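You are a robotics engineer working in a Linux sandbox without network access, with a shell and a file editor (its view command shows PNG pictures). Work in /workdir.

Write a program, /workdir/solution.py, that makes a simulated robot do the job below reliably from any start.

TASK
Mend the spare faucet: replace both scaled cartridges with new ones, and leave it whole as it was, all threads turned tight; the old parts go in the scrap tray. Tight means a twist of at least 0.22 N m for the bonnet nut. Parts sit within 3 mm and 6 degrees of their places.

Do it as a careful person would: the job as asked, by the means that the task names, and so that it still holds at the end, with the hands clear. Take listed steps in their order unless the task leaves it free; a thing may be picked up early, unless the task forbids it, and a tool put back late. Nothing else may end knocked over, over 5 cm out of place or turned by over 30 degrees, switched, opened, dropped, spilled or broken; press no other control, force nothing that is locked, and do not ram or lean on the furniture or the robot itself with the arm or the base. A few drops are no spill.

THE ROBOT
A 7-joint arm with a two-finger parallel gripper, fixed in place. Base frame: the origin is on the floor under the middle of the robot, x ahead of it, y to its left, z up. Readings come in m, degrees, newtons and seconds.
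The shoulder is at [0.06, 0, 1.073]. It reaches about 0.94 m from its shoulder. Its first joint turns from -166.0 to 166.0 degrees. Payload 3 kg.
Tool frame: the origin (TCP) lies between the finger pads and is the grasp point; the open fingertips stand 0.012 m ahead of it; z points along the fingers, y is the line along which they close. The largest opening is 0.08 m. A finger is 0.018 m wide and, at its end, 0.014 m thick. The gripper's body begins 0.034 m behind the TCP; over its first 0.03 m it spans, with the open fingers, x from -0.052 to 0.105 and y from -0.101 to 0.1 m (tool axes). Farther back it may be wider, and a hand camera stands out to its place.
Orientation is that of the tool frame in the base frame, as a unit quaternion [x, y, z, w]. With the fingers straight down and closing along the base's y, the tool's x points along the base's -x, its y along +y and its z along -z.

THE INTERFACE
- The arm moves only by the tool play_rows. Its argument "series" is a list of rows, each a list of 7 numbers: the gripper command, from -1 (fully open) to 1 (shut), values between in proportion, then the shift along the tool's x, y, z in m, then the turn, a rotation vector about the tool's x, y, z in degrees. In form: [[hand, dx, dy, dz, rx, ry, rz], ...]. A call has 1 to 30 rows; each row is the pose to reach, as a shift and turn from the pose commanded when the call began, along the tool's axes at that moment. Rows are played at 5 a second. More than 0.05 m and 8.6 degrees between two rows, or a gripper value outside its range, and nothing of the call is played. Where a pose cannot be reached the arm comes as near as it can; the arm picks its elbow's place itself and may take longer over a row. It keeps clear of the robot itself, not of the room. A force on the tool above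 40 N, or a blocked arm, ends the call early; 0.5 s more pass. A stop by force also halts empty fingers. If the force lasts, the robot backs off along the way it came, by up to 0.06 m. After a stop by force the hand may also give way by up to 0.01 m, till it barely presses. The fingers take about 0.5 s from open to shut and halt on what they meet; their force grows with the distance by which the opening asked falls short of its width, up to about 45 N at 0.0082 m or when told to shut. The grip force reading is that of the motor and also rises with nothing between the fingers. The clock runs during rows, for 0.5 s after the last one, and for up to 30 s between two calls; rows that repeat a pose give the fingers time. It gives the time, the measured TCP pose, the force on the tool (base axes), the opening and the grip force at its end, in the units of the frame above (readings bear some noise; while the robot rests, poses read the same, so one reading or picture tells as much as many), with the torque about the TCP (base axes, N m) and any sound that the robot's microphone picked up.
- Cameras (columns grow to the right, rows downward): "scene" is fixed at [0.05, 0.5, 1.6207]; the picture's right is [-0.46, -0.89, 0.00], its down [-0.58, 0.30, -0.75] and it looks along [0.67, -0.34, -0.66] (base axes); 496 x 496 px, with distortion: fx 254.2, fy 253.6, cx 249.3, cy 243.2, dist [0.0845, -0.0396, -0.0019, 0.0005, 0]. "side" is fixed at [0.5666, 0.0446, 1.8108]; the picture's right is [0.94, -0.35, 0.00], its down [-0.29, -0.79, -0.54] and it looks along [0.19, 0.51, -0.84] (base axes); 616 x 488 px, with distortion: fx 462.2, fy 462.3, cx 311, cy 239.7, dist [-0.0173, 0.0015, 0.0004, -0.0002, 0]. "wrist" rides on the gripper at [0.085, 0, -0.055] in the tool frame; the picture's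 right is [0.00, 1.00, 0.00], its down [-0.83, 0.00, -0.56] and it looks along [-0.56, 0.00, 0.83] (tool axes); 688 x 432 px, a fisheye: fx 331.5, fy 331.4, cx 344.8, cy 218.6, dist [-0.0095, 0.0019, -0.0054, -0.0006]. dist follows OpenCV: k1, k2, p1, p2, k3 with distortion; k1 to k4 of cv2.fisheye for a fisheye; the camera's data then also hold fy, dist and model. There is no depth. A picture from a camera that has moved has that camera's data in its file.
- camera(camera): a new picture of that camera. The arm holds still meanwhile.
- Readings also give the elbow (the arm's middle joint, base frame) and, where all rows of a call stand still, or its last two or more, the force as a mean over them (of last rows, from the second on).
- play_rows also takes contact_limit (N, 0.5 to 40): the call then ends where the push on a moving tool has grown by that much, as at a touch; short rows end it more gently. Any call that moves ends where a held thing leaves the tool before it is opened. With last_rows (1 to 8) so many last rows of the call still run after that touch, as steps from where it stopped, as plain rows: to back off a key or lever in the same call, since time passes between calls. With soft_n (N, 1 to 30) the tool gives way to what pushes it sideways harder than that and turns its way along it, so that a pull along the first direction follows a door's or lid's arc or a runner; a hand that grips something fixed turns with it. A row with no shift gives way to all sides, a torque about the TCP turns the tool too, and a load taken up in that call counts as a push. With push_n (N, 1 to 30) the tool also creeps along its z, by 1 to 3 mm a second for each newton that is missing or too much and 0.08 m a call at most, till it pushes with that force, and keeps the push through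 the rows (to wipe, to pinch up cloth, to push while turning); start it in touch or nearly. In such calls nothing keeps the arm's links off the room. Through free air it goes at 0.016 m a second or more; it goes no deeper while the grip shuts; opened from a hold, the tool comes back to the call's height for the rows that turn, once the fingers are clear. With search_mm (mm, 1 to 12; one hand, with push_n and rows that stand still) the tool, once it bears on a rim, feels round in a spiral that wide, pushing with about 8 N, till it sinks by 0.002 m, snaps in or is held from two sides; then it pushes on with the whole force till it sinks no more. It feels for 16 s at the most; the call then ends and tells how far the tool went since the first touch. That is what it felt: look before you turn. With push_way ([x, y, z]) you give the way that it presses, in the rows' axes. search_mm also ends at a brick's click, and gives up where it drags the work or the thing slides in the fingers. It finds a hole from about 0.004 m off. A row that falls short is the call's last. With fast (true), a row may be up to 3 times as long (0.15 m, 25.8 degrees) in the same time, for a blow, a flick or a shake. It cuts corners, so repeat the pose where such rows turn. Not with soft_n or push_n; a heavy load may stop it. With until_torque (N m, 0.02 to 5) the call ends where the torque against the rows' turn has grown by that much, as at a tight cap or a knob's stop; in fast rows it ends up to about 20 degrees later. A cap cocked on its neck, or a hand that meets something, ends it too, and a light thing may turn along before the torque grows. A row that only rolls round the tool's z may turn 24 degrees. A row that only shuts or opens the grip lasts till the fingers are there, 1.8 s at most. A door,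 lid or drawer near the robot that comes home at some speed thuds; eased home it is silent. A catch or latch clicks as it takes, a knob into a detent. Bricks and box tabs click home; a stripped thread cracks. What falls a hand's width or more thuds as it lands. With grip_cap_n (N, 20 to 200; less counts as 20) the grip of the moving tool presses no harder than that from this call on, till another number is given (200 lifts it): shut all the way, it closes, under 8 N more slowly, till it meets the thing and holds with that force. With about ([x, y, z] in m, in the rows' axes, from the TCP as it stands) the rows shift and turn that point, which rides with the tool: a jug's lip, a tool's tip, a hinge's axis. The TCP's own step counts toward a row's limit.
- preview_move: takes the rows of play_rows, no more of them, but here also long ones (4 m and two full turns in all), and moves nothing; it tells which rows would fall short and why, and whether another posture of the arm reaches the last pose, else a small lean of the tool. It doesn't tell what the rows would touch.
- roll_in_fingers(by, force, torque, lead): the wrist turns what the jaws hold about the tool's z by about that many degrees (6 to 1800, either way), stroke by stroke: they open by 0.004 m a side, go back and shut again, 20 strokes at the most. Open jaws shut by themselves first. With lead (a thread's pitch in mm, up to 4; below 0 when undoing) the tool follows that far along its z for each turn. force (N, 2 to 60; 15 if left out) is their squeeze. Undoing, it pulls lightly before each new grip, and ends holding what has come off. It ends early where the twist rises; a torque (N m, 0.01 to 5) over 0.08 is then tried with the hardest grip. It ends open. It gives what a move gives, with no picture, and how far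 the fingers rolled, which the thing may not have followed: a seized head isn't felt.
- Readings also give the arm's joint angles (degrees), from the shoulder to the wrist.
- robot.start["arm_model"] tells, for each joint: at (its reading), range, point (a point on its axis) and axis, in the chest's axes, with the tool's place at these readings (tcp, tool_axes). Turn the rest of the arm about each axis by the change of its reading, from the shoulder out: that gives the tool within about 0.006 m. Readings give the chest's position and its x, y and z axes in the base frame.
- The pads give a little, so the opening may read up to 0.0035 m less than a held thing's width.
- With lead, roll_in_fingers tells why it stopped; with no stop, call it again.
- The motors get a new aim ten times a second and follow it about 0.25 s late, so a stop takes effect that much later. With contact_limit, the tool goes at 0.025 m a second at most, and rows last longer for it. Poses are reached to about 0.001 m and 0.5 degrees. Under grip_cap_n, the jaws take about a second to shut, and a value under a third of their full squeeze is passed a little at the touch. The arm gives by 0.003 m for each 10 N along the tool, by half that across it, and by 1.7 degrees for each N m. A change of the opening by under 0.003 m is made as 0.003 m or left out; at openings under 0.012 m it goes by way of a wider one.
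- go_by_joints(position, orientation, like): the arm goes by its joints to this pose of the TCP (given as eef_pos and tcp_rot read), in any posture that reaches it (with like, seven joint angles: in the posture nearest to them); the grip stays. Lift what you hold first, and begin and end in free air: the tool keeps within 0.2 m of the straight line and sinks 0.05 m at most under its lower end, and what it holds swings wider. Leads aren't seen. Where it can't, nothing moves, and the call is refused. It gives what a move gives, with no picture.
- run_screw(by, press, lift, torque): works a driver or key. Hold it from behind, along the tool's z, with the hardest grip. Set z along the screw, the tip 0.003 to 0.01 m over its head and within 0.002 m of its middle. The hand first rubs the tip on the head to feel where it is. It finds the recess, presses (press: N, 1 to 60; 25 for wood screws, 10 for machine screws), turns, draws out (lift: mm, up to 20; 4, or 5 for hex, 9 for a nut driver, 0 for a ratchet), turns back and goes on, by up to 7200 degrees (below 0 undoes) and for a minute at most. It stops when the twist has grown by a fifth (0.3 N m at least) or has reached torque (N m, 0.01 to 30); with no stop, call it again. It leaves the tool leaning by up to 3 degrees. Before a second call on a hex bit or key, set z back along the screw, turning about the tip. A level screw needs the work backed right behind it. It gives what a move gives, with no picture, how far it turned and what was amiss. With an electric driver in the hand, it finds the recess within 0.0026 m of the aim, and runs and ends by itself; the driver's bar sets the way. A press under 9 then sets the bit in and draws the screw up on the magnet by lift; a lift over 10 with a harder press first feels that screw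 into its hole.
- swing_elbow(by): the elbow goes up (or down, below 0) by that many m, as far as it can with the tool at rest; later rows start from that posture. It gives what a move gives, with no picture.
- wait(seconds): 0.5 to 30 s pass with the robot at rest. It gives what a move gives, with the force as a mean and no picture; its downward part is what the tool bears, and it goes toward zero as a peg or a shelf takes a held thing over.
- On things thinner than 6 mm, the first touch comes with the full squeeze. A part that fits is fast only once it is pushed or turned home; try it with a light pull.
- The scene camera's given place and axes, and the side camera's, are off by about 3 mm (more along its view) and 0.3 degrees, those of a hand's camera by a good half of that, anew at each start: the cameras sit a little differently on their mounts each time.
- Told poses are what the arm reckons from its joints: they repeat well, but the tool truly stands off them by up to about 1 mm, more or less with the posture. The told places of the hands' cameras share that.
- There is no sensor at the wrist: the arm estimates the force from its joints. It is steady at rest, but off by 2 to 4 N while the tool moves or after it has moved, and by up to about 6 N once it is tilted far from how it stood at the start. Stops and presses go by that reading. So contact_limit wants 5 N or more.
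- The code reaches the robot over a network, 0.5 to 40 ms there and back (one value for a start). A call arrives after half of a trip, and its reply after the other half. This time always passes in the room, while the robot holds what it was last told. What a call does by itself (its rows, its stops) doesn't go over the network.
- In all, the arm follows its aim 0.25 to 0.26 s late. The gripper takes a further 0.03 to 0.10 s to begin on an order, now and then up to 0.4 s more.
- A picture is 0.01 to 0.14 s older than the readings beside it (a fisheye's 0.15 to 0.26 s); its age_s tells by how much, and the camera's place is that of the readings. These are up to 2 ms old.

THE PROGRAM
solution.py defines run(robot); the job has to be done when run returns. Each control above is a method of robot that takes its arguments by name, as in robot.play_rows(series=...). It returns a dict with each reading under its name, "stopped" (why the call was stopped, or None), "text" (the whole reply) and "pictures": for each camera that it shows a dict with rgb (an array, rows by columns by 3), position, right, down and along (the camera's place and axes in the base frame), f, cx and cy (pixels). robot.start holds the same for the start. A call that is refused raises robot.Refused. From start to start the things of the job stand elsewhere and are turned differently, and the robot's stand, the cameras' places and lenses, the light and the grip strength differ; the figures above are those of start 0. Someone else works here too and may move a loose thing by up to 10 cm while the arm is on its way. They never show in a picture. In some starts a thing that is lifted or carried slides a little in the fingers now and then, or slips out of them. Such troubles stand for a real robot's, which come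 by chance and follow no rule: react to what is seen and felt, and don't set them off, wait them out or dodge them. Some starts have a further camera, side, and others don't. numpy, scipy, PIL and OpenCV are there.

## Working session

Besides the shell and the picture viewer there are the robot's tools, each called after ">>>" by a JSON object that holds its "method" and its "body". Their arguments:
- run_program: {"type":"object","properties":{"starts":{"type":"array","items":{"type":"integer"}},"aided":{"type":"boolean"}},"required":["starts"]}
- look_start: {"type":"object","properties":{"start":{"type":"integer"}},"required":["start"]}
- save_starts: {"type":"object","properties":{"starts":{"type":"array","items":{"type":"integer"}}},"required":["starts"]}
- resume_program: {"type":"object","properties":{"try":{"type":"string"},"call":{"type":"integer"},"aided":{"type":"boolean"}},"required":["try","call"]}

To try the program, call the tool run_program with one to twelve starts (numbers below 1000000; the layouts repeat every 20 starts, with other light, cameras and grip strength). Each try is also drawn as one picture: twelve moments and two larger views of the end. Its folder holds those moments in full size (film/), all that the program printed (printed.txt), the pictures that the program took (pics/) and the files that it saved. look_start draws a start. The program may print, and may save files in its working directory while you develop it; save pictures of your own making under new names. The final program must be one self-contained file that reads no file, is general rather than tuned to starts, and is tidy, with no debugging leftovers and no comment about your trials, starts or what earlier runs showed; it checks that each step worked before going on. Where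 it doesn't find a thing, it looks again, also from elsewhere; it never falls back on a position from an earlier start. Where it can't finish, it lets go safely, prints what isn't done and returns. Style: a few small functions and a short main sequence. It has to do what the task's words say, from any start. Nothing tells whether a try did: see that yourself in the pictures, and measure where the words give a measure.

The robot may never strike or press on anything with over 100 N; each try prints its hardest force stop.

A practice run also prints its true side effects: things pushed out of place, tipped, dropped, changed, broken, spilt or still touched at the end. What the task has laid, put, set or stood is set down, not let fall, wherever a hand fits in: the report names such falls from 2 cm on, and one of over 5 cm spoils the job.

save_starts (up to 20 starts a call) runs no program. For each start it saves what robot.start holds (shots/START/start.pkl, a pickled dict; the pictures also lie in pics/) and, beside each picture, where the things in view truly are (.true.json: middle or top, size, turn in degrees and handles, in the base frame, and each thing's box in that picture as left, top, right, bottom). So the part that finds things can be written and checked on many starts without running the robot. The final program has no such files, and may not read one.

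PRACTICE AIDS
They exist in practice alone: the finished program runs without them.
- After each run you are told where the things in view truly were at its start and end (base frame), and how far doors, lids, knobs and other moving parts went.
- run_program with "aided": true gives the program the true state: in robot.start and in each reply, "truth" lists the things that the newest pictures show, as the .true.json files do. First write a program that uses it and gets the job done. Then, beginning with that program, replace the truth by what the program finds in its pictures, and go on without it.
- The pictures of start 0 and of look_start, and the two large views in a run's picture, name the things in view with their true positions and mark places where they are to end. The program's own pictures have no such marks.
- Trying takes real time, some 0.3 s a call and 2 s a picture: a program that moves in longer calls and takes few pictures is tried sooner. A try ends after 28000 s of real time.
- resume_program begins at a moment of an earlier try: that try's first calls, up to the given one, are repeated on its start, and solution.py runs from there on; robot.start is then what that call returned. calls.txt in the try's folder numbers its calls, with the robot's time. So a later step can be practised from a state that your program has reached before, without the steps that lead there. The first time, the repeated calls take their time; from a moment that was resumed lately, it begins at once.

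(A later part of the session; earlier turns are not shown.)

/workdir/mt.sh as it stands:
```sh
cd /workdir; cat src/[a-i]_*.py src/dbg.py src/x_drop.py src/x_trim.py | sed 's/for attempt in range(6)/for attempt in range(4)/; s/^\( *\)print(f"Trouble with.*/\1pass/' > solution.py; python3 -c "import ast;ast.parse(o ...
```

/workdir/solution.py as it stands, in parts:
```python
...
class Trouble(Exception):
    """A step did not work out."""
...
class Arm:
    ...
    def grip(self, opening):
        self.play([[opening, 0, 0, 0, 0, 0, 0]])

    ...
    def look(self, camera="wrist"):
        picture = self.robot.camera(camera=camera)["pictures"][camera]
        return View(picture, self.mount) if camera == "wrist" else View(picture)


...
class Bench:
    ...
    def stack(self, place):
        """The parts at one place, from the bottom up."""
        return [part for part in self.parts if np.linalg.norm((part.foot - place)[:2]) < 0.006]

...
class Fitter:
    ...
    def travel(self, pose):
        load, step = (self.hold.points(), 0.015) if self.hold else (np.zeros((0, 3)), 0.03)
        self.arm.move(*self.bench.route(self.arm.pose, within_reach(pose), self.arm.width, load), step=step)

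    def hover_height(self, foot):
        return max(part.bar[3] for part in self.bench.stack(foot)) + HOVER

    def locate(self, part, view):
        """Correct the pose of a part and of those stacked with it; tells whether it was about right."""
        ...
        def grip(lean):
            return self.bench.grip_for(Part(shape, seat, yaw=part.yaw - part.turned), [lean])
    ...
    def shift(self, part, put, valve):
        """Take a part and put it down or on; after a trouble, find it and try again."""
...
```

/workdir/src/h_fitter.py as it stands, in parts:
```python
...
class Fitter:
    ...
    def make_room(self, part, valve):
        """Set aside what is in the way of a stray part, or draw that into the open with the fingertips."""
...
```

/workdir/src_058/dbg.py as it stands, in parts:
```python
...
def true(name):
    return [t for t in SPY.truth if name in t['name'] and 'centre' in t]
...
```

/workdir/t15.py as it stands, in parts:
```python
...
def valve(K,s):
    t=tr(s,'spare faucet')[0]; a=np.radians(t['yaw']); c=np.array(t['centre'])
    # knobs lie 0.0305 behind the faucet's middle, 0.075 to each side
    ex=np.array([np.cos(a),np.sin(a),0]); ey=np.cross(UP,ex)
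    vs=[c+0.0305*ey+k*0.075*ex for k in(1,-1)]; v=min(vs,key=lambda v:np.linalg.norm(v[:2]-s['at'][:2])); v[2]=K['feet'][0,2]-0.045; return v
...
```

```bash
cd /workdir; cat src/a_head.py src/c_arm.py src/dbg.py src/x_drop.py src/x_trim.py src/x_exp.py; cat mx.sh
```

```text
"""Replace both cartridges of the spare faucet, one side after the other."""
from dataclasses import dataclass, replace
from functools import cached_property, partial

import cv2
import numpy as np
from scipy.optimize import least_squares
from scipy.spatial import cKDTree
from scipy.spatial.transform import Rotation

UP = np.array([0.0, 0.0, 1.0])
MM = 0.001

# Colours as (log red/green, log blue/green) with the spread allowed on each.
RED, BLUE = (1.25, -0.28, 0.55, 0.3), (-0.45, 0.42, 0.35, 0.28)
BRASS, GREEN = (0.36, -1.0, 0.2, 0.5), (-0.1, -0.28, 0.14, 0.2)
ORANGE, PALE_ORANGE = (0.73, -0.85, 0.33, 0.6), (0.65, -0.65, 0.33, 0.6)


class Trouble(Exception):
    """A step did not work out."""


def unit(v):
    return v / (np.linalg.norm(v, axis=-1, keepdims=True) + 1e-12)


def square_to(v, axis):
    """The direction nearest to v that is square to an axis."""
    return unit(v - (v * axis).sum(-1, keepdims=True) * axis)


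def pointing(heading, tilt):
    """The direction that leans from straight up toward a heading."""
    heading, tilt = np.broadcast_arrays(np.radians(heading), np.radians(tilt))
    return np.stack([np.sin(tilt) * np.cos(heading), np.sin(tilt) * np.sin(heading), np.cos(tilt)], -1)


def in_batches(function, rows, size=2000):
    return np.concatenate([function(some) for some in np.array_split(rows, len(rows) // size + 1)])


def grid(*axes):
    return np.stack(np.meshgrid(*axes, indexing="ij"), -1).reshape(-1, len(axes))


def span(half, step):
    n = int(np.ceil(half / step - 1e-6))
    return np.arange(-n, n + 1) * step


# ---------------------------------------------------------------- the parts

@dataclass(frozen=True)
class Shape:
    """A turned part. Lengths are in mm, heights from its lower end.

    Its pose is the place that it rests on (x, y, z), the heading of its top, and its tilt.
    """
    name: str
    drums: tuple        # (radius, low, high) of each cylinder
    holes: tuple        # (radius, height, facing up or down) of rims that show from one end only
    tint: tuple
    core: tuple         # (radius, height) of rings that lie in the tinted stuff
    grip: float         # where the fingers take it
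    width: float        # how wide it is there
    seat: float         # its height above the counter when it is fitted
    match: float = 0.33     # how well its edges have to show

    @property
    def length(self):
        return max(high for _, _, high in self.drums) * MM

    @property
    def radius(self):
        return max(r for r, _, _ in self.drums) * MM

    @property
    def slender(self):
        return self.length > 4 * self.radius

    @property
    def kernel(self):
        """A standing shape that lies inside this one, whichever way that rests."""
        half = min(self.radius, self.length / 2) / MM
        return replace(self, drums=((half, 0, 2 * half),), core=((0.7 * half, half), (0.3 * half, half)))

    def rise(self, tilt):
        """How high its middle is above what it rests on."""
        rims = [(0, 0), *[(r, z) for r, z, _ in self.holes], *[(r, z) for r, *ends in self.drums for z in ends]]
        cos, sin = np.cos(np.radians(tilt)), np.abs(np.sin(np.radians(tilt)))
        return np.max([cos * (self.length / 2 - z * MM) + sin * r * MM for r, z in rims], 0)

    def drift(self, tilt, tip):
        """How far it shifts as it tips into a tilt."""
        return -self.rise(tilt) * np.tan(np.radians(tip))

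    def placed(self, poses):
        """Its lower end and its axis at each pose."""
        axes = pointing(poses[..., 3], poses[..., 4])
        return poses[..., :3] + self.rise(poses[..., 4:]) * UP - axes * self.length / 2, axes

    def spine(self, poses):
        """Points along its axis at each pose, up to a radius from its ends."""
        ends, axes = self.placed(poses)
        inset = min(self.radius, self.length / 2)
        return np.linspace(ends + inset * axes, ends + (self.length - inset) * axes, 5)

    @cached_property
    def edges(self):
        """Radius, height, angle, facing and kind (0 rim, 1 hole, 2 flank) of edge points."""
        def ring(r, z, face, kind):
            return [(r * MM, z * MM, a, face, kind) for a in np.linspace(-np.pi, np.pi, int(8 + 1.3 * r), False)]
        points = [p for r, z, face in self.holes for p in ring(r, z, face, 1)]
        for r, low, high in self.drums:
            points += ring(r, low, -1, 0) + ring(r, high, 1, 0)
            points += [(r * MM, z * MM, side, 0, 2) for z in np.arange(low + 2, high, 4.0) for side in (-1, 1)]
        return np.array(points, np.float32).T


STEM = ((6, 36, 43.75), (4, 44, 68.5))
OLD = Shape("scaled cartridge", ((9, 4, 36), *STEM), (), GREEN, ((4, 10), (4, 24), (1, 56)), 57, 8, 46, 0.19)
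NEW = replace(OLD, name="new cartridge", tint=BRASS, drums=(*OLD.drums, (9, 20.6, 21.4), (7, 0, 0.2)))
IN_HOLDER = replace(NEW, drums=((13.25, 2, 18), (9, 23, 36), *STEM), holes=((10.5, 18, 1),), core=((4, 30), (1, 56)))
BOSS = Shape("valve body", ((13.55, 13, 24.25),), ((10.5, 24, 1),), BRASS, ((12, 24),), 0, 0, 46, 0.19)
NUT = Shape("bonnet nut", ((17.8, 0, 27),), ((6.6, 27, 1), (14, 0, -1)), BRASS, ((13, 26), (13, 12)), 26, 35, 58)
SLEEVE = Shape("sleeve", ((23.75, 0, 44),), ((6.2, 44, 1), (21, 0, -1)), None, ((15, 12), (15, 40)), 42, 47.5, 46)
KNOB = Shape("knob", ((21.9, 10, 28), (19.3, 30.5, 31.8)), ((5.5, 0, -1), (11, 0, -1), (11, 10, -1)),
             None, ((11, 32),), 24, 43.5, 91, 0.25)
TRIM = Shape("knob and sleeve", ((23.75, 1.5, 46.5), (22, 54.75, 74.5), (19.5, 76.2, 76.8)), ((21, 0, -1),),
             None, ((11, 77),), 47.5, 47, 46)
SIDES = {"cold": BLUE, "hot": RED}
KNOBS, TRIMS = ([replace(shape, name=f"{side} {shape.name}", tint=tint) for side, tint in SIDES.items()]
                for shape in (KNOB, TRIM))
GLASS_BOWL = Shape("glass bowl", ((64, 0, 52),), (), None, (), 0, 0, 0)       # with a margin
GLASS_FOOT = replace(GLASS_BOWL, drums=((47.5, 12, 13),))      # all that shows of it
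KNOB_SPACING = 0.150
KNOB_HEIGHT = 0.034
HOLDER_FLOOR, TRAY_FLOOR = 0.006, 0.004
BOARD_TOP, DECK_TOP = 0.030, 0.046
PITCH = 0.002 / 360     # of the nut's thread, for each degree
THREAD = 1080           # degrees from its start to its end
FULL_TWIST = 0.4        # N m; tight is 0.22, and the reading is rough


# ------------------------------------------------------------------ the arm

SHOULDER = np.array([0.06, 0.0, 1.073])
UPPER_ARM, FOREARM = 0.3266, 0.3928
FINGERTIP = 0.012
GIVE = 0.0004       # of the arm, for each newton
RISE = np.array([0.0, 0.0, 1.0, 0.0, 0.0])


def hand_axes(yaw, lean=0.0):
    """The tool's axes as columns. A positive lean raises the camera's side."""
    x, z = -pointing(yaw, lean + 90), -pointing(yaw, lean)
    return np.stack([x, np.cross(z, x), z], -1)


def bearing(at):
    return np.degrees(np.arctan2(at[..., 1], at[..., 0] - SHOULDER[0]))


def wrist(pose):
    """The wrist's place and the forearm's direction from it, with the elbow up."""
    fingers = hand_axes(pose[..., 3], pose[..., 4])[..., 2]
    joint = flange = pose[..., :3] - 0.207 * fingers
    for _ in range(3):
        far = np.linalg.norm(SHOULDER - joint, axis=-1, keepdims=True)
        back = (SHOULDER - joint) / far
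        rise = 0.21 + np.arccos(np.clip((far ** 2 + FOREARM ** 2 - UPPER_ARM ** 2) / (2 * FOREARM * far), -1, 1))
        back = np.cos(rise) * back + np.sin(rise) * square_to(UP, back)
        joint = flange + 0.088 * square_to(back, fingers)
    return joint, back


def slack(pose):
    """How much farther the arm could stretch at this pose."""
    return UPPER_ARM + FOREARM - 0.004 - np.linalg.norm(wrist(pose)[0] - SHOULDER, axis=-1)


def supple(pose):
    """Whether the wrist's joints allow this pose."""
    forearm = (hand_axes(pose[..., 3], pose[..., 4]) * wrist(pose)[1][..., None]).sum(-2)
    twist = (np.degrees(np.arctan2(forearm[..., 1], forearm[..., 0])) + 135) % 360 - 135
    return (np.abs(twist - 45) < 143) & (np.abs(pose[..., 3] - bearing(pose) - twist) < 85) & (forearm[..., 2] > -0.94)


def reachable(pose):
    return (slack(pose) > 0) & supple(pose)


def within_reach(pose):
    """The pose (x, y, z, yaw, lean), drawn in toward the shoulder as far as the arm needs."""
    pose = np.array(pose, float)
    while slack(pose) < 0:
        pose[:3] += 0.001 * square_to(SHOULDER - pose[:3], UP)
    return pose


class Arm:
    """Moves of the hand to poses (x, y, z, yaw, lean), reckoned from its measured pose."""

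    def __init__(self, robot):
        self.robot = robot
        self.opening = 0.08
        self.mount = np.zeros(6)
        self.note(robot.start)

    def note(self, reply):
        self.reply = reply
        self.at = np.array(reply["eef_pos"], float)
        self.axes = Rotation.from_quat(reply["tcp_rot"]).as_matrix()
        self.width = reply["grip_width"]
        self.lean = np.degrees(np.arctan2(self.axes[2, 0], -self.axes[2, 2]))
        lowest = bearing(self.at) - reply["joint angles"][6] - 180
        self.yaw = lowest + (np.degrees(np.arctan2(-self.axes[0, 1], self.axes[1, 1])) - lowest) % 360
        self.pose = np.r_[self.at, self.yaw, self.lean]

    def play(self, rows, **options):
        """Play rows of an opening, a shift and a turn; tells whether the call was stopped."""
        series = [[float(np.clip(1 - row[0] / 0.04, -1, 1)), *map(float, row[1:])] for row in rows]
        self.opening = rows[-1][0]
        self.note(self.robot.play_rows(series=series, **options))
        if "left the tool" in self.reply["text"]:
            raise Trouble("the part slipped out of the fingers")
        return bool(self.reply["stopped"])

    def row(self, pose):
        turn = Rotation.from_matrix(self.axes.T @ hand_axes(*pose[3:]))
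        return np.r_[self.opening, (pose[:3] - self.at) @ self.axes, turn.as_rotvec(degrees=True)]

    def go(self, *path, step=0.03, **options):
        """Follow straight lines through poses; tells whether a touch ended the move."""
        poses = []
        for start, end in zip((self.pose, *path), path):
            count = max(np.linalg.norm((end - start)[:3]) / step, np.linalg.norm((end - start)[3:]) / 7.5)
            if count > 0.02 or end is path[-1]:
                poses += [*map(within_reach, np.linspace(start, end, int(count) + 2)[1:])]
                poses += [poses[-1]] * (1 if end is path[-1] else 2)
        return any(self.play([*map(self.row, poses[i:i + 22])], **options) for i in range(0, len(poses), 22))

    def move(self, *path, **options):
        """A move through free air, which has to arrive."""
        for rest in (path, path[-1:]):
            if self.go(*rest, **options):
                break
            if np.linalg.norm(self.at - within_reach(path[-1])[:3]) < 0.004:
                return
        raise Trouble("the hand was held up on its way")

    def settle(self, pose):
        """Go to a pose close by, exactly."""
        for _ in range(2):
            if (np.abs(self.pose - within_reach(pose)) > [0.0004, 0.0004, 0.003, 2, 0.8]).any():
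                self.go(pose, contact_limit=12)

    def sink_to(self, pose, force):
        """Go down to a pose right below, or until the hand bears with a force; gives how far it is off."""
        self.go(np.r_[pose[:2], max(self.at[2] - 0.004, pose[2]), pose[3:]], pose, step=0.003, contact_limit=force)
        return np.abs(self.at - pose[:3]).max()

    def press(self, depth, force):
        """Go straight down by a depth, or until the hand bears with a force, and let the arm come to rest."""
        depths = np.linspace(0, depth + force * GIVE, 26)[1:]
        self.play([self.row(self.pose - depth * RISE) for depth in depths], contact_limit=force)
        self.grip(self.opening)

    def feel_in(self):
        """Feel round in a small spiral under a light push, until what is held sinks."""
        self.play([[self.opening, 0, 0, 0, 0, 0, 0]] * 2, push_n=7, search_mm=3)

    def grip(self, opening):
        self.play([[opening, 0, 0, 0, 0, 0, 0]])

    def roll(self, angle, sink=0.0, step=22, **options):
        """Turn about the fingers' axis, clockwise from above, going down meanwhile."""
        rows = [[self.opening, 0, 0, share * sink, 0, 0, share * angle] for share in shares(angle, step)]
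        return self.play(rows, **options)

    def regrip(self, angle, sink=0.0):
        """Let go, turn about the fingers' axis, and shut again."""
        turn = [[self.width + 0.009, 0, 0, share * sink, 0, 0, share * angle] for share in (0, *shares(angle, 22), 1)]
        self.play([*turn, [0, *turn[-1][1:]]])

    def look(self, camera="wrist"):
        picture = self.robot.camera(camera=camera)["pictures"][camera]
        return View(picture, self.mount) if camera == "wrist" else View(picture)


def shares(angle, step):
    return [*np.linspace(0, 1, int(abs(angle) / step) + 2)[1:], 1]


# ---- development harness
import pickle, time as _time, traceback
class Spy:
    def __init__(s, robot):
        s._r = robot; s.start = robot.start; s.Refused = robot.Refused; s.shots = []; s.tag = ''; s.truth = robot.start.get('truth', []); s.n = 0; s.last = robot.start
    def camera(s, camera):
        r = s._r.camera(camera=camera); s.n += 1; s.truth = r.get('truth', [])
        s.shots.append(dict(camera=camera, tag=s.tag, call=s.n, truth=s.truth, at=s.last['eef_pos'], rot=s.last['tcp_rot'], width=s.last['grip_width'], time=s.last['time']))
        return r
    def play_rows(s, **kw):
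        r = s._r.play_rows(**kw); s.n += 1; s.last = r
        skip = ('stops so far','time','eef_pos','tcp_rot','wrist_force','moment','grip_width','gripper_force','joint','elbow','chest','mean force')
        extra = ' | '.join(l for l in r['text'].split('\n') if not l.startswith(skip))
        extra = extra.replace("; the commanded pose now lies on the row's line, as far along as the tool got", '').replace('the force on the tool changed by as much as was asked', 'TOUCH')
        ax = Rotation.from_quat(r['tcp_rot']).as_matrix()
        s.log.write(f"{s.n} [{r['time']:.1f}] {s.tag} n={len(kw['series'])} { {k: v for k, v in kw.items() if k != 'series'} or ''} p={r['eef_pos']} yaw={np.degrees(np.arctan2(-ax[0,1], ax[1,1])):.1f} lean={np.degrees(np.arctan2(ax[2,0], -ax[2,2])):.1f} F={r['wrist_force']} Mz={r['moment'][2]} w={r['grip_width']} gf={r['gripper_force']} q4={r['joint angles'][3]} q7={r['joint angles'][6]} {extra}\n")
        return r
    def __getattr__(s, k):
        return getattr(s._r, k)
SPY = None
def say(*a):
    line = f"#{SPY.n} [{SPY.last['time']:.0f}] " + ' '.join(str(np.round(np.array(x, float), 4).tolist()) if isinstance(x, (np.ndarray, float, np.floating)) else str(x) for x in a)
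    SPY.log.write('   ' + line + '\n'); SPY.log.flush()
def true(name):
    return [t for t in SPY.truth if name in t['name'] and 'centre' in t]
def terr(shape, foot):
    key = {'new cartridge': 'brass', 'valve body': 'XX'}.get(shape.name, shape.name)
    if 'and sleeve' in key: key = key[:-11]; foot = foot + 0.045 * UP
    ts = true(key)
    if not ts: return ''
    h = .034 if 'knob' in key else shape.length
    t = min(ts, key=lambda t: np.linalg.norm(np.array(t['centre']) - foot))
    return f"ERR {np.round((foot + h / 2 * UP - t['centre']) * 1000, 1).tolist()} tilt {t.get('tilt')}"
_run = run
def run(robot):
    global SPY
    SPY = Spy(robot); SPY.log = open('log.txt', 'w'); t0 = _time.process_time()
    try: _run(SPY)
    except Exception: print(traceback.format_exc()[-420:]); SPY.log.write(traceback.format_exc())
    SPY.log.close(); pickle.dump(globals().get('KEEP'), open('keep.pkl', 'wb')); pickle.dump(SPY.shots, open('shots.pkl', 'wb')); print('cpu', round(_time.process_time() - t0))


# ---- practice only: let each part fall once, on one side
class Dropper(Spy):
    def __init__(s, robot):
        Spy.__init__(s, robot)
        s.rng = np.random.default_rng(int(np.asarray(robot.start['pictures']['scene']['rgb']).sum()))
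        pick = lambda *a: a[s.rng.integers(len(a))]
        s.pending = DROPS(pick)
    def play_rows(s, **kw):
        rows = kw['series']; tag = next((t for t in s.pending if re.search(t, s.tag)), None)
        if tag and len(kw) == 1 and rows[0][0] == 1 and (len(rows) >= 7 and np.linalg.norm(rows[-1][1:3]) > 0.04 or 'lift' in tag and s.last['eef_pos'][2] < 0.93) and s.last['grip_width'] > 0.004:
            s.pending.remove(tag); k = int(s.rng.integers(0, 2) if 'lift' in tag else s.rng.integers(2, len(rows) - 1)); g = max(1 - (s.last['grip_width'] + 0.012) / 0.04, -1)
            rows = rows[:k] + [[g, *rows[k][1:]]] * 3 + [[1, *rows[k][1:]]] * 3
            r = dict(Spy.play_rows(s, series=rows)); r['text'] += ' left the tool'; say('DROPPED', tag, r['eef_pos']); return r
        return Spy.play_rows(s, **kw)
import re
DROPS = lambda pick: ['set bonnet', 'offer bonnet']
Spy0, _mend, _shift = Spy, mend, Fitter.shift
def shift_on(self, part, put, valve):
    try: _shift(self, part, put, valve); say('SHIFTED', part.shape.name, put.__name__)
    except Trouble as t:
        say('GAVE UP', part.shape.name, put.__name__)
        if part.shape is NEW or put.__name__ in ('screw_on', 'push_on'): raise
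Fitter.shift = shift_on
def mend(fitter, valve):
    _mend(fitter, valve); fitter.arm.look(); raise Trouble('one side is enough')
def run(robot):
    global SPY
    SPY = Dropper(robot); SPY.log = open('log.txt', 'w'); t0 = _time.process_time()
    try: _run(SPY)
    except Exception: print(traceback.format_exc()[-420:]); SPY.log.write(traceback.format_exc())
    SPY.log.close(); pickle.dump(globals().get('KEEP'), open('keep.pkl', 'wb')); pickle.dump(SPY.shots, open('shots.pkl', 'wb')); print('cpu', round(_time.process_time() - t0))


# ---- practice only: only the trims go off and on, and each falls once
DROPS = lambda pick: ['lift hot knob and', pick('set cold knob and', 'offer cold knob and')]
Fitter.shift = _shift
def mend(fitter, valve):
    trim = fitter.bench.stack(valve.foot)[-1]
    try:
        fitter.shift(trim, fitter.park, valve); fitter.shift(trim, fitter.push_on, valve); say('SHIFTED'); print('ok')
    except Trouble as t:
        say('GAVE UP', t); print('gave up'); stand_clear(fitter.arm); fitter.hold = None


def mend(fitter, valve):
    arm, bench = fitter.arm, fitter.bench; valve = bench.valves[0]
    trim = bench.stack(valve.foot)[-1]; bench.parts.remove(trim); bench.parts += trim.split(); sleeve, knob = trim.pieces
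    fitter.shift(knob, fitter.park, valve)
    yaw, angle = bench.stroke_for(valve.foot); rng = np.random.default_rng(0)
    arm.grip(0.06); fitter.travel(np.r_[valve.foot[:2], fitter.hover_height(valve.foot), yaw + angle / 2, 0]); fitter.locate(sleeve, arm.look())
    for cap, h, n in ((20, 47.5, 25), (20, 42, 40), (20, 36, 60), (200, 47.5, 60), (200, 42, 50), (200, 36, 60)):
        W = []; SPY.tag = f'exp {cap} {h}'
        for i in range(n):
            arm.go(np.r_[sleeve.foot + h * MM * UP + rng.normal(0, 0.0005, 3), yaw + rng.uniform(0.3, 0.7) * angle, 0], contact_limit=12)
            idle = np.array(arm.reply['wrist_force'])
            arm.play([[0] * 7], grip_cap_n=cap)
            arm.play([[0, 0, 0, -d, 0, 0, 0] for d in (0.008, 0.008, 0.003, 0, -0.001)]); W.append(arm.width * 1000)
            arm.grip(0.064)
            if np.linalg.norm((arm.reply['wrist_force'] - idle)[:2]) > 4:
                print('CAUGHT?', cap, h, i, W[-1], arm.reply['wrist_force'])
                if np.linalg.norm(arm.at[:2] - sleeve.foot[:2]) > 0.002: raise Trouble('caught')
        print(cap, h, np.round(np.percentile(W, [0, 25, 50, 75, 100]), 1), arm.reply['time'])
    raise Trouble('done')
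#!/bin/bash
cd /workdir; cat src/[a-h]_*.py src/x_exp.py src/dbg.py > solution.py; python3 -m py_compile solution.py
```

```bash
cd /workdir; cat > src/x_drag.py <<'EOF'


# ---- practice only: drag the parked nut at several leans
def mend(fitter, valve):
    global LEANS
    arm, bench = fitter.arm, fitter.bench
    _, old, nut, trim = bench.stack(valve.foot)
    fitter.shift(trim, fitter.park, valve)
    fitter.shift(nut, fitter.park, valve)
    leans = LEANS
    for lean in (0, 20, 40, 60, -25, 60):
        LEANS = [lean]
        grip_for = bench.grip_for
        bench.grip_for = lambda *a, **k: (None, 0)
        in_the_way = bench.in_the_way; bench.in_the_way = lambda part: []
        before = nut.foot.copy()
        try:
            fitter.make_room(nut, valve)
        except Trouble as t:
            print('trouble', t)
        LEANS, bench.grip_for, bench.in_the_way = leans, grip_for, in_the_way
        hand = nut.foot - before
        try:
            pose, room = bench.grip_for(nut)
            arm.grip(0.05)
            fitter.travel(np.r_[pose[:2], fitter.hover_height(nut.foot), pose[3:]])
            view = arm.look()
            t = min(true('bonnet nut'), key=lambda t: np.linalg.norm(np.array(t['centre']) - nut.foot))
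            print(lean, 'hand', np.round(hand[:2] * 1000), 'nut', np.round((np.array(t['centre']) - before) * 1000), t.get('tilt'))
            try: fitter.locate(nut, view)
            except Trouble as tr:
                print('  ', tr); nut.foot = np.r_[t['centre'][:2], nut.foot[2]]
        except Trouble as t:
            print('trouble', t)
    raise Trouble('done')
EOF
cat > mg.sh <<'EOF'
cd /workdir; cat src/[a-i]_*.py src/dbg.py src/x_drag.py > solution.py; python3 -m py_compile solution.py; wc -l solution.py
EOF
chmod +x mg.sh; ./mg.sh; sed -i 's/range(6)/range(8)/' md.sh mt.sh
```

```text
1775 solution.py
```

>>> {"method": "run_program", "body": {"starts": [531,1,4], "aided": true}}

```text
start 531: the program ran to its end; ended at 295 s after 151 calls; force stops 2, the hardest at 40 N; side effects: none; picture: runs/060_start531/film.png
truly, at the start (base frame, m): spare faucet middle [0.593, 0.445, 0.919], turned -94.0 degrees; brass cartridge middle [0.53, 0.649, 0.894], turned -114.0 degrees; trim sleeve middle [0.628, 0.518, 0.928], turned -94.0 degrees; brass cartridge middle [0.693, 0.66, 0.9], turned -111.0 degrees; trim sleeve middle [0.618, 0.368, 0.928], turned -94.0 degrees; hot knob middle [0.628, 0.518, 0.968], turned -94.0 degrees; cold knob middle [0.618, 0.368, 0.968], turned -94.0 degrees; scrap tray top [0.574, 0.223, 0.864], turned -89.0 degrees; scrap tray middle [0.574, 0.223, 0.872], turned -89.0 degrees
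truly, at the end (base frame, m): spare faucet middle [0.593, 0.445, 0.919], turned -94.0 degrees; brass cartridge middle [0.53, 0.649, 0.894], turned -114.0 degrees; trim sleeve middle [0.511, 0.348, 0.882], turned -93.0 degrees; brass cartridge middle [0.693, 0.66, 0.9], turned -111.0 degrees; trim sleeve middle [0.618, 0.368, 0.928], turned -94.0 degrees; bonnet nut middle [0.511, 0.5, 0.873], turned -14.0 degrees; hot knob middle [0.511, 0.348, 0.921], turned -94.0 degrees; cold knob middle [0.618, 0.368, 0.968], turned -94.0 degrees; scaled cartridge middle [0.628, 0.518, 0.94], turned -94.0 degrees; scrap tray top [0.574, 0.223, 0.864], turned -89.0 degrees; cartridge holder middle [0.667, 0.671, 0.871], turned -111.0 degrees; vitamin tablet middle [0.776, 0.574, 0.867], turned -90.0 degrees; vitamin tablet middle [0.776, 0.602, 0.867], turned -90.0 degrees; scrap tray middle [0.574, 0.223, 0.872], turned -89.0 degrees; top right bench drawer middle [0.666, 0.446, 0.714], slid to 0.0 (shut 0.0, open 0.359); vitamin tablet middle [0.776, 0.63, 0.867], turned -90.0 degrees
truly, parts that move: tablet press lever turns from 0 (shut) to 95 (open) degrees: 95 at the start, 95 to 95 on the way, 95 at the end; top right bench drawer slides from 0 (shut) to 359 (open) mm: 0 at the start, 0 to 0 on the way, 0 at the end; saturday morning lid turns from 0 (shut) to 110 (open) degrees: -0 at the start, -0 to -0 on the way, -0 at the end
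0 hand [  0. -40.] nut [  1. -33.  13.] 0
20 hand [-1. 27.] nut [-0. 16. 13.] 0
40 hand [  1. -41.] nut [  3. -28.  13.] 0
60 hand [ 0. 40.] nut [ 1. 36. 13.] 0
-25 hand [  1. -40.] nut [ -0. -19.  13.] 0
   the bonnet nut is not where it should be
60 hand [  0. -40.] nut [  0. -40.  13.] 0
Not mended: the cold and the hot side, because done.
cpu 28

start 1: the program ran to its end; ended at 302 s after 156 calls; force stops 0; side effects: none; picture: runs/060_start1/film.png
truly, at the start (base frame, m): spare faucet middle [0.539, 0.362, 0.919], turned -99.0 degrees; brass cartridge middle [0.587, 0.596, 0.894], turned -35.0 degrees; trim sleeve middle [0.58, 0.432, 0.928], turned -99.0 degrees; brass cartridge middle [0.461, 0.533, 0.894], turned 79.0 degrees; trim sleeve middle [0.557, 0.283, 0.928], turned -99.0 degrees; hot knob middle [0.58, 0.432, 0.968], turned -99.0 degrees; cold knob middle [0.557, 0.283, 0.968], turned -99.0 degrees; scrap tray top [0.52, 0.154, 0.864], turned -88.0 degrees; scrap tray middle [0.52, 0.154, 0.872], turned -88.0 degrees
truly, at the end (base frame, m): spare faucet middle [0.539, 0.362, 0.919], turned -99.0 degrees; brass cartridge middle [0.587, 0.596, 0.894], turned -35.0 degrees; trim sleeve middle [0.458, 0.287, 0.882], turned -98.0 degrees; brass cartridge middle [0.461, 0.533, 0.894], turned 79.0 degrees; trim sleeve middle [0.557, 0.283, 0.928], turned -99.0 degrees; bonnet nut middle [0.67, 0.246, 0.873], turned 21.0 degrees; hot knob middle [0.458, 0.287, 0.921], turned -98.0 degrees; cold knob middle [0.557, 0.283, 0.968], turned -99.0 degrees; scaled cartridge middle [0.58, 0.432, 0.94], turned -99.0 degrees; scrap tray top [0.52, 0.154, 0.864], turned -88.0 degrees; glass blending bowl middle [0.762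, 0.272, 0.885], turned -90.0 degrees; salt crock middle [0.77, 0.117, 0.898], turned -91.0 degrees; scrap tray middle [0.52, 0.154, 0.872], turned -88.0 degrees; tablet press middle [0.8, 0.38, 0.886], turned -90.0 degrees; salt scoop middle [0.875, 0.223, 0.87], turned -90.0 degrees; vitamin tablet middle [0.726, 0.474, 0.867], turned -90.0 degrees
truly, parts that move: tablet press lever turns from 0 (shut) to 95 (open) degrees: 95 at the start, 95 to 95 on the way, 95 at the end; saturday morning lid turns from 0 (shut) to 110 (open) degrees: -0 at the start, -0 to -0 on the way, -0 at the end; friday morning lid turns from 0 (shut) to 110 (open) degrees: -0 at the start, -0 to -0 on the way, -0 at the end; thursday morning lid turns from 0 (shut) to 110 (open) degrees: -0 at the start, -0 to -0 on the way, -0 at the end; top right bench drawer slides from 0 (shut) to 359 (open) mm: 0 at the start, 0 to 0 on the way, 0 at the end
0 hand [ -1. -40.] nut [  3. -24.  13.] 0
20 hand [ 5. 34.] nut [ 6. 15. 13.] 0
   the bonnet nut is not where it should be
40 hand [ -5. -40.] nut [ -5. -35.  13.] 0
60 hand [0. 0.] nut [ 2. -2. 13.] 0
-25 hand [  5. -37.] nut [ 3. -8. 13.] 0
   the bonnet nut is not where it should be
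60 hand [0. 0.] nut [ 0.  0. 13.] 0
Not mended: the cold and the hot side, because done.
cpu 30

start 4: the program ran to its end; ended at 269 s after 145 calls; force stops 0; side effects: none; picture: runs/060_start4/film.png
truly, at the start (base frame, m): spare faucet middle [0.448, 0.453, 0.919], turned -86.0 degrees; brass cartridge middle [0.596, 0.582, 0.894], turned 54.0 degrees; trim sleeve middle [0.472, 0.53, 0.928], turned -86.0 degrees; brass cartridge middle [0.591, 0.5, 0.894], turned -52.0 degrees; trim sleeve middle [0.483, 0.381, 0.928], turned -86.0 degrees; hot knob middle [0.472, 0.53, 0.968], turned -86.0 degrees; cold knob middle [0.483, 0.381, 0.968], turned -86.0 degrees; scrap tray top [0.528, 0.233, 0.864], turned -85.0 degrees
truly, at the end (base frame, m): spare faucet middle [0.448, 0.453, 0.919], turned -86.0 degrees; brass cartridge middle [0.596, 0.582, 0.894], turned 54.0 degrees; trim sleeve middle [0.458, 0.633, 0.882], turned -85.0 degrees; brass cartridge middle [0.591, 0.5, 0.894], turned -52.0 degrees; trim sleeve middle [0.484, 0.381, 0.928], turned -86.0 degrees; bonnet nut middle [0.601, 0.373, 0.873], turned 29.0 degrees; hot knob middle [0.459, 0.632, 0.921], turned -85.0 degrees; cold knob middle [0.484, 0.381, 0.968], turned -86.0 degrees; scaled cartridge middle [0.472, 0.53, 0.94], turned -86.0 degrees; scrap tray top [0.528, 0.233, 0.864], turned -85.0 degrees; glass blending bowl middle [0.712, 0.372, 0.885], turned -90.0 degrees; scrap tray middle [0.528, 0.233, 0.872], turned -85.0 degrees; salt crock middle [0.718, 0.235, 0.898], turned -90.0 degrees; tablet press middle [0.75, 0.48, 0.886], turned -90.0 degrees; vitamin tablet middle [0.676, 0.574, 0.867], turned -90.0 degrees; salt scoop middle [0.825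, 0.323, 0.87], turned -90.0 degrees
truly, parts that move: saturday morning lid turns from 0 (shut) to 110 (open) degrees: -0 at the start, -0 to -0 on the way, -0 at the end; top right bench drawer slides from 0 (shut) to 359 (open) mm: 0 at the start, 0 to 0 on the way, 0 at the end; friday morning lid turns from 0 (shut) to 110 (open) degrees: -0 at the start, -0 to -0 on the way, -0 at the end; tablet press lever turns from 0 (shut) to 95 (open) degrees: 95 at the start, 95 to 95 on the way, 95 at the end
0 hand [  0. -40.] nut [  1. -33.  13.] 0
20 hand [  0. -39.] nut [  1. -27.  13.] 0
40 hand [  0. -40.] nut [-5.  3. 13.] 0
   the bonnet nut is not where it should be
60 hand [0. 0.] nut [ 0.  0. 13.] 0
-25 hand [0. 0.] nut [ 1. -1. 13.] 0
60 hand [0. 0.] nut [ 1. -1. 13.] 0
Not mended: the cold and the hot side, because done.
cpu 28
```

```bash
cd /workdir; grep -n "drag" runs/060_start531/log.txt | cut -c1-260 | head -50; echo; grep -n "drag" runs/060_start4/log.txt | cut -c1-230 | head -24
```

```text
100:   #98 [172] drag [0.509, 0.5659, 0.8989, -38.4276, 0.0] [0.509, 0.5259, 0.8989, -38.4276, 0.0] 3
101:99 [173.3] drag n=1  p=[0.5102, 0.5649, 0.915] yaw=136.1 lean=-0.9 F=[1.1, 0.9, -0.2] Mz=0.08 w=0.0 gf=22.5 q4=82.2 q7=-74.6 
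102:100 [178.3] drag n=22  p=[0.5086, 0.5653, 0.9599] yaw=4.8 lean=-0.3 F=[0.3, 0.0, 0.8] Mz=0.05 w=0.0 gf=23.2 q4=81.2 q7=48.7 
103:101 [181.6] drag n=14  p=[0.5091, 0.5664, 0.9271] yaw=-38.4 lean=-0.1 F=[1.2, 0.7, 0.1] Mz=0.33 w=0.0 gf=22.2 q4=82.0 q7=89.3 
104:102 [185.2] drag n=16 {'contact_limit': 6} p=[0.5094, 0.5662, 0.8991] yaw=-38.4 lean=-0.1 F=[-1.4, -2.2, 6.0] Mz=0.18 w=0.0 gf=22.4 q4=82.8 q7=89.3 stopped in row 16: TOUCH
105:103 [188.8] drag n=15 {'contact_limit': 14} p=[0.5091, 0.526, 0.8988] yaw=-38.4 lean=-0.1 F=[0.3, 2.2, 3.1] Mz=0.22 w=0.0 gf=23.0 q4=92.7 q7=87.1 
106:104 [189.7] drag n=2  p=[0.5095, 0.5259, 0.9259] yaw=-38.4 lean=-0.1 F=[1.0, 0.1, 0.0] Mz=0.22 w=0.0 gf=22.8 q4=92.0 q7=87.1 
107:105 [190.8] drag n=1  p=[0.5095, 0.526, 0.9259] yaw=-38.4 lean=-0.1 F=[1.0, 0.1, -0.3] Mz=0.22 w=0.0497 gf=0.1 q4=92.0 q7=87.1 
108:106 [191.8] drag n=2  p=[0.5093, 0.5253, 0.9147] yaw=-38.9 lean=0.1 F=[0.0, 1.1, -1.0] Mz=0.27 w=0.0497 gf=0.1 q4=92.7 q7=87.4 
110:   #107 [192] drag [0.5039, 0.5336, 0.9013, 169.7902, 20.0] [0.5039, 0.5736, 0.9013, 169.7902, 20.0] 3
111:108 [193.3] drag n=1  p=[0.5094, 0.5253, 0.9149] yaw=-38.9 lean=0.1 F=[0.0, 1.2, -1.0] Mz=0.27 w=0.0 gf=20.2 q4=92.7 q7=87.4 
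113:109 [199.0] drag n=22  p=[0.5056, 0.5306, 0.9748] yaw=87.9 lean=12.3 F=[-0.1, -0.4, -0.7] Mz=0.17 w=0.0 gf=20.6 q4=76.3 q7=-28.6 
114:110 [203.3] drag n=19  p=[0.504, 0.5339, 0.929] yaw=169.9 lean=19.9 F=[0.1, 0.8, -0.5] Mz=-0.04 w=0.0 gf=21.1 q4=98.4 q7=-90.5 
115:111 [206.8] drag n=15 {'contact_limit': 6} p=[0.504, 0.5336, 0.9016] yaw=169.9 lean=19.9 F=[1.2, 0.1, -0.7] Mz=0.18 w=0.0 gf=20.3 q4=98.5 q7=-88.6 stopped in row 15: TOUCH
116:112 [209.5] drag n=15 {'contact_limit': 14} p=[0.503, 0.5606, 0.9016] yaw=169.9 lean=19.8 F=[1.5, 0.6, 0.4] Mz=-0.05 w=0.0 gf=0.1 q4=92.5 q7=-88.7 stopped in row 11: the force on the tool passed its limit at 40 N (the readings are from after the stop); the
117:113 [210.4] drag n=2  p=[0.5035, 0.5612, 0.9302] yaw=169.9 lean=19.9 F=[1.6, 0.6, -1.5] Mz=-0.16 w=0.0 gf=0.0 q4=92.2 q7=-90.4 
118:114 [211.8] drag n=1  p=[0.5035, 0.561, 0.9292] yaw=169.9 lean=19.9 F=[1.6, -0.1, -1.3] Mz=-0.06 w=0.0497 gf=0.1 q4=92.2 q7=-90.4 
119:115 [213.8] drag n=7  p=[0.509, 0.559, 0.9156] yaw=136.2 lean=0.1 F=[0.4, 0.3, -0.4] Mz=-0.03 w=0.0497 gf=0.1 q4=83.9 q7=-74.2 
121:   #116 [214] drag [0.4977, 0.5508, 0.9019, 170.7152, 40.0] [0.4977, 0.5108, 0.9019, 170.7152, 40.0] 5
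122:117 [215.3] drag n=1  p=[0.5091, 0.5591, 0.9157] yaw=136.2 lean=0.1 F=[0.3, 0.5, -0.3] Mz=-0.02 w=0.0 gf=22.7 q4=83.8 q7=-74.2 
123:118 [217.7] drag n=9  p=[0.4982, 0.5511, 0.9292] yaw=170.5 lean=39.9 F=[0.9, 0.1, -1.7] Mz=-0.16 w=0.0 gf=22.7 q4=99.3 q7=-70.8 
124:119 [221.2] drag n=15 {'contact_limit': 6} p=[0.4967, 0.5511, 0.902] yaw=171.0 lean=39.9 F=[1.5, 0.6, -1.5] Mz=-0.04 w=0.0 gf=22.4 q4=99.3 q7=-68.5 stopped in row 15: TOUCH
125:120 [224.7] drag n=15 {'contact_limit': 14} p=[0.4983, 0.5102, 0.9018] yaw=171.0 lean=39.9 F=[-0.4, 0.0, 2.3] Mz=-0.07 w=0.0 gf=22.7 q4=107.3 q7=-66.3 
126:121 [225.6] drag n=2  p=[0.4976, 0.5107, 0.9289] yaw=171.0 lean=39.8 F=[-1.4, -0.4, -1.5] Mz=-0.04 w=0.0 gf=22.7 q4=107.7 q7=-69.3 
127:122 [226.8] drag n=1  p=[0.4976, 0.5108, 0.9288] yaw=171.0 lean=39.9 F=[-1.3, -0.4, -1.6] Mz=-0.04 w=0.0497 gf=0.0 q4=107.7 q7=-69.2 
128:123 [229.0] drag n=8  p=[0.5095, 0.5086, 0.9151] yaw=120.7 lean=45.0 F=[0.3, -0.7, -2.4] Mz=-0.1 w=0.0497 gf=0.0 q4=73.9 q7=-46.6 
130:   #124 [229] drag [0.5052, 0.5217, 0.9007, 179.1495, 60.0] [0.5052, 0.5617, 0.9007, 179.1495, 60.0] 5
131:125 [230.3] drag n=1  p=[0.5096, 0.5086, 0.9152] yaw=120.8 lean=45.0 F=[0.3, -0.7, -2.5] Mz=-0.09 w=0.0 gf=20.0 q4=73.9 q7=-46.6 
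132:126 [234.7] drag n=19  p=[0.5055, 0.5215, 0.9285] yaw=179.0 lean=60.1 F=[2.2, 1.8, 1.1] Mz=-0.24 w=0.0 gf=20.9 q4=109.4 q7=-50.4 
133:127 [238.1] drag n=15 {'contact_limit': 6} p=[0.5054, 0.5218, 0.9006] yaw=179.4 lean=60.1 F=[1.2, 1.0, 0.9] Mz=-0.27 w=0.0 gf=20.9 q4=108.6 q7=-47.4 stopped in row 15: TOUCH
134:128 [241.6] drag n=15 {'contact_limit': 14} p=[0.5055, 0.5618, 0.9006] yaw=179.4 lean=60.1 F=[-0.5, -0.6, 1.8] Mz=-0.03 w=0.0 gf=20.6 q4=100.9 q7=-51.3 
135:129 [242.5] drag n=2  p=[0.5051, 0.5619, 0.9267] yaw=179.4 lean=60.1 F=[0.3, 0.7, -0.4] Mz=-0.2 w=0.0 gf=20.7 q4=101.9 q7=-53.8 
136:130 [243.8] drag n=1  p=[0.5055, 0.5617, 0.9269] yaw=179.1 lean=60.1 F=[-0.4, 1.1, 0.4] Mz=-0.29 w=0.0504 gf=0.1 q4=101.7 q7=-53.8 
137:131 [246.5] drag n=11  p=[0.5114, 0.562, 0.9158] yaw=136.1 lean=0.0 F=[1.0, -0.1, -0.1] Mz=0.16 w=0.0504 gf=0.1 q4=82.4 q7=-74.0 
139:   #132 [246] drag [0.5039, 0.5599, 0.9016, -8.9352, -25.0] [0.5039, 0.5199, 0.9016, -8.9352, -25.0] 2
140:133 [248.1] drag n=1  p=[0.5114, 0.562, 0.9157] yaw=136.1 lean=0.1 F=[1.0, -0.3, 0.0] Mz=0.15 w=0.0 gf=22.6 q4=82.4 q7=-74.0 
141:134 [253.1] drag n=22  p=[0.5057, 0.5594, 0.9757] yaw=12.7 lean=-21.3 F=[0.0, 0.9, -1.0] Mz=0.14 w=0.0 gf=22.8 q4=99.5 q7=55.5 
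142:135 [255.8] drag n=11  p=[0.5031, 0.5605, 0.929] yaw=-8.8 lean=-24.7 F=[0.2, 1.9, -0.8] Mz=0.07 w=0.0 gf=22.6 q4=95.7 q7=82.6 
143:136 [259.0] drag n=15 {'contact_limit': 6} p=[0.5032, 0.5593, 0.9018] yaw=-9.0 lean=-25.3 F=[0.3, -0.3, -0.7] Mz=0.09 w=0.0 gf=0.1 q4=96.3 q7=84.6 stopped in row 14: the force on the tool passed its limit at 40 N (the readings are from after the stop); the
144:137 [262.5] drag n=15 {'contact_limit': 14} p=[0.5044, 0.5203, 0.9017] yaw=-8.9 lean=-25.3 F=[-0.6, 0.8, 1.5] Mz=0.04 w=0.0 gf=0.4 q4=104.7 q7=85.0 
145:138 [263.4] drag n=2  p=[0.5046, 0.5197, 0.9287] yaw=-8.8 lean=-24.7 F=[-0.3, 0.6, -1.6] Mz=-0.06 w=0.0 gf=0.0 q4=104.5 q7=82.7 
146:139 [264.8] drag n=1  p=[0.5046, 0.5198, 0.9289] yaw=-8.8 lean=-24.8 F=[-0.2, 0.7, -1.6] Mz=-0.06 w=0.0497 gf=0.1 q4=104.5 q7=82.8 
148:140 [267.1] drag n=7  p=[0.5121, 0.5193, 0.9149] yaw=-39.2 lean=-0.1 F=[0.1, 0.1, -0.4] Mz=0.05 w=0.0497 gf=0.0 q4=93.4 q7=87.3 
150:   #141 [267] drag [0.5052, 0.541, 0.9007, 170.1319, 60.0] [0.5052, 0.501, 0.9007, 170.1319, 60.0] 4
151:142 [268.6] drag n=1  p=[0.5121, 0.5193, 0.915] yaw=-39.2 lean=-0.2 F=[0.2, 0.1, -0.3] Mz=0.05 w=0.0 gf=22.6 q4=93.5 q7=87.2 
153:143 [274.4] drag n=22  p=[0.4961, 0.5172, 0.9899] yaw=79.5 lean=33.7 F=[-0.3, -0.8, -0.1] Mz=0.05 w=0.0 gf=22.7 q4=38.9 q7=-24.8 
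154:144 [279.4] drag n=22  p=[0.5046, 0.5404, 0.929] yaw=170.3 lean=60.1 F=[0.2, -0.6, 0.9] Mz=0.11 w=0.0 gf=22.8 q4=101.9 q7=-53.1 
155:145 [283.0] drag n=16 {'contact_limit': 6} p=[0.5055, 0.5413, 0.9005] yaw=170.2 lean=60.4 F=[-0.7, -0.3, -0.4] Mz=-0.05 w=0.0 gf=23.5 q4=100.8 q7=-50.2 stopped in row 16: TOUCH
156:146 [286.6] drag n=15 {'contact_limit': 14} p=[0.5052, 0.5012, 0.9005] yaw=170.2 lean=60.0 F=[-0.2, 0.6, 1.9] Mz=0.0 w=0.0 gf=22.7 q4=108.7 q7=-47.1 
157:147 [287.5] drag n=2  p=[0.505, 0.5005, 0.9267] yaw=170.2 lean=59.9 F=[-0.6, 0.8, -0.5] Mz=-0.16 w=0.0 gf=22.5 q4=109.6 q7=-49.7 

106:   #105 [182] drag [0.6072, 0.4298, 0.8993, 148.1454, 0.0] [0.6072, 0.3898, 0.8993, 148.1454, 0.0] 5
107:106 [183.1] drag n=1  p=[0.6076, 0.43, 0.9149] yaw=157.2 lean=0.5 F=[0.8, 1.7, 0.6] Mz=-0.18 w=0.0 gf=31.9 q4=91.3 q7=-109.0 
108:107 [184.3] drag n=3  p=[0.6067, 0.4294, 0.9279] yaw=148.2 lean=-0.0 F=[1.5, 1.3, 1.9] Mz=-0.12 w=0.0 gf=31.4 q4=90.7 q7=-101.2 
109:108 [187.6] drag n=16 {'contact_limit': 6} p=[0.6067, 0.4298, 0.8998] yaw=148.2 lean=-0.0 F=[-0.5, -0.3, 1.4] Mz=0.04 w=0.0 gf=31.8 q4=91.2 q7=-100.7 stopped in row 14: TOUCH
110:109 [191.2] drag n=15 {'contact_limit': 14} p=[0.6072, 0.39, 0.8999] yaw=147.8 lean=0.1 F=[-1.3, 1.3, 3.0] Mz=-0.06 w=0.0 gf=31.5 q4=97.7 q7=-102.8 
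111:110 [192.1] drag n=2  p=[0.6073, 0.3902, 0.9268] yaw=147.8 lean=-0.0 F=[-0.2, 0.9, 0.7] Mz=-0.14 w=0.0 gf=31.9 q4=97.0 q7=-103.4 
112:111 [193.3] drag n=1  p=[0.6073, 0.3903, 0.9269] yaw=147.8 lean=-0.0 F=[-0.2, 0.8, 0.8] Mz=-0.15 w=0.0505 gf=0.0 q4=97.0 q7=-103.4 
113:112 [194.4] drag n=3  p=[0.6073, 0.3895, 0.9151] yaw=157.2 lean=0.1 F=[0.2, 1.2, 0.8] Mz=-0.04 w=0.0505 gf=0.1 q4=97.8 q7=-111.9 
115:   #113 [194] drag [0.6039, 0.4006, 0.9017, -53.9927, 20.0] [0.6039, 0.3606, 0.9017, -53.9927, 20.0] 4
116:114 [195.8] drag n=1  p=[0.6075, 0.3897, 0.9152] yaw=157.2 lean=0.1 F=[0.4, 1.5, 0.7] Mz=-0.07 w=0.0 gf=31.7 q4=97.7 q7=-111.8 
117:115 [200.8] drag n=22  p=[0.6051, 0.396, 0.9751] yaw=33.3 lean=11.8 F=[0.6, 0.8, 0.2] Mz=-0.03 w=0.0 gf=31.8 q4=80.8 q7=4.4 
118:116 [205.3] drag n=20  p=[0.604, 0.4005, 0.9295] yaw=-53.9 lean=19.8 F=[-0.9, 0.5, 1.9] Mz=-0.01 w=0.0 gf=31.4 q4=95.1 q7=72.2 
119:117 [208.7] drag n=15 {'contact_limit': 6} p=[0.6045, 0.4002, 0.9021] yaw=-53.8 lean=19.8 F=[0.2, 0.3, 2.0] Mz=0.07 w=0.0 gf=32.0 q4=95.4 q7=71.1 stopped in row 14: TOUCH
120:118 [212.3] drag n=15 {'contact_limit': 14} p=[0.604, 0.3613, 0.902] yaw=-53.8 lean=20.5 F=[0.5, 2.0, 4.7] Mz=-0.11 w=0.0 gf=31.3 q4=101.0 q7=66.6 
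121:119 [213.2] drag n=2  p=[0.6033, 0.3608, 0.9279] yaw=-53.9 lean=20.3 F=[0.3, 1.1, 1.4] Mz=0.02 w=0.0 gf=32.3 q4=100.3 q7=68.3 
122:120 [214.4] drag n=1  p=[0.6035, 0.3609, 0.9289] yaw=-53.9 lean=20.3 F=[0.8, 1.8, 1.8] Mz=0.02 w=0.0493 gf=0.1 q4=100.2 q7=68.3 
123:121 [219.4] drag n=22  p=[0.6057, 0.3596, 0.9751] yaw=77.3 lean=8.8 F=[-0.2, 0.4, 0.9] Mz=-0.02 w=0.0493 gf=0.2 q4=93.6 q7=-35.5 
124:122 [224.1] drag n=21  p=[0.6059, 0.3579, 0.9154] yaw=172.0 lean=-0.1 F=[0.2, 0.3, 1.7] Mz=-0.12 w=0.0493 gf=0.1 q4=102.6 q7=-127.6 
126:   #123 [224] drag [0.6064, 0.3694, 0.9023, -75.8727, 40.0] [0.6064, 0.3294, 0.9023, -75.8727, 40.0] 1
127:124 [225.7] drag n=1  p=[0.6059, 0.3579, 0.9154] yaw=172.0 lean=-0.1 F=[0.2, 0.3, 1.7] Mz=-0.1 w=0.0 gf=28.1 q4=102.6 q7=-127.6 
128:125 [230.7] drag n=22  p=[0.6061, 0.3639, 0.9758] yaw=48.2 lean=19.8 F=[1.3, 0.4, 0.2] Mz=-0.17 w=0.0 gf=28.6 q4=76.2 q7=-9.3 
129:126 [235.6] drag n=22  p=[0.6066, 0.3698, 0.9301] yaw=-75.8 lean=39.8 F=[0.2, 1.7, 3.8] Mz=0.0 w=0.0 gf=28.7 q4=106.3 q7=66.5 
130:127 [236.7] drag n=3  p=[0.606, 0.3686, 0.9299] yaw=-76.3 lean=40.2 F=[1.1, 1.6, 2.8] Mz=0.03 w=0.0 gf=28.5 q4=106.9 q7=65.9 
131:128 [240.1] drag n=15 {'contact_limit': 6} p=[0.6071, 0.3695, 0.9026] yaw=-75.8 lean=40.2 F=[0.5, 1.2, 3.0] Mz=0.12 w=0.0 gf=28.1 q4=105.8 q7=64.3 stopped in row 14: TOUCH
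```

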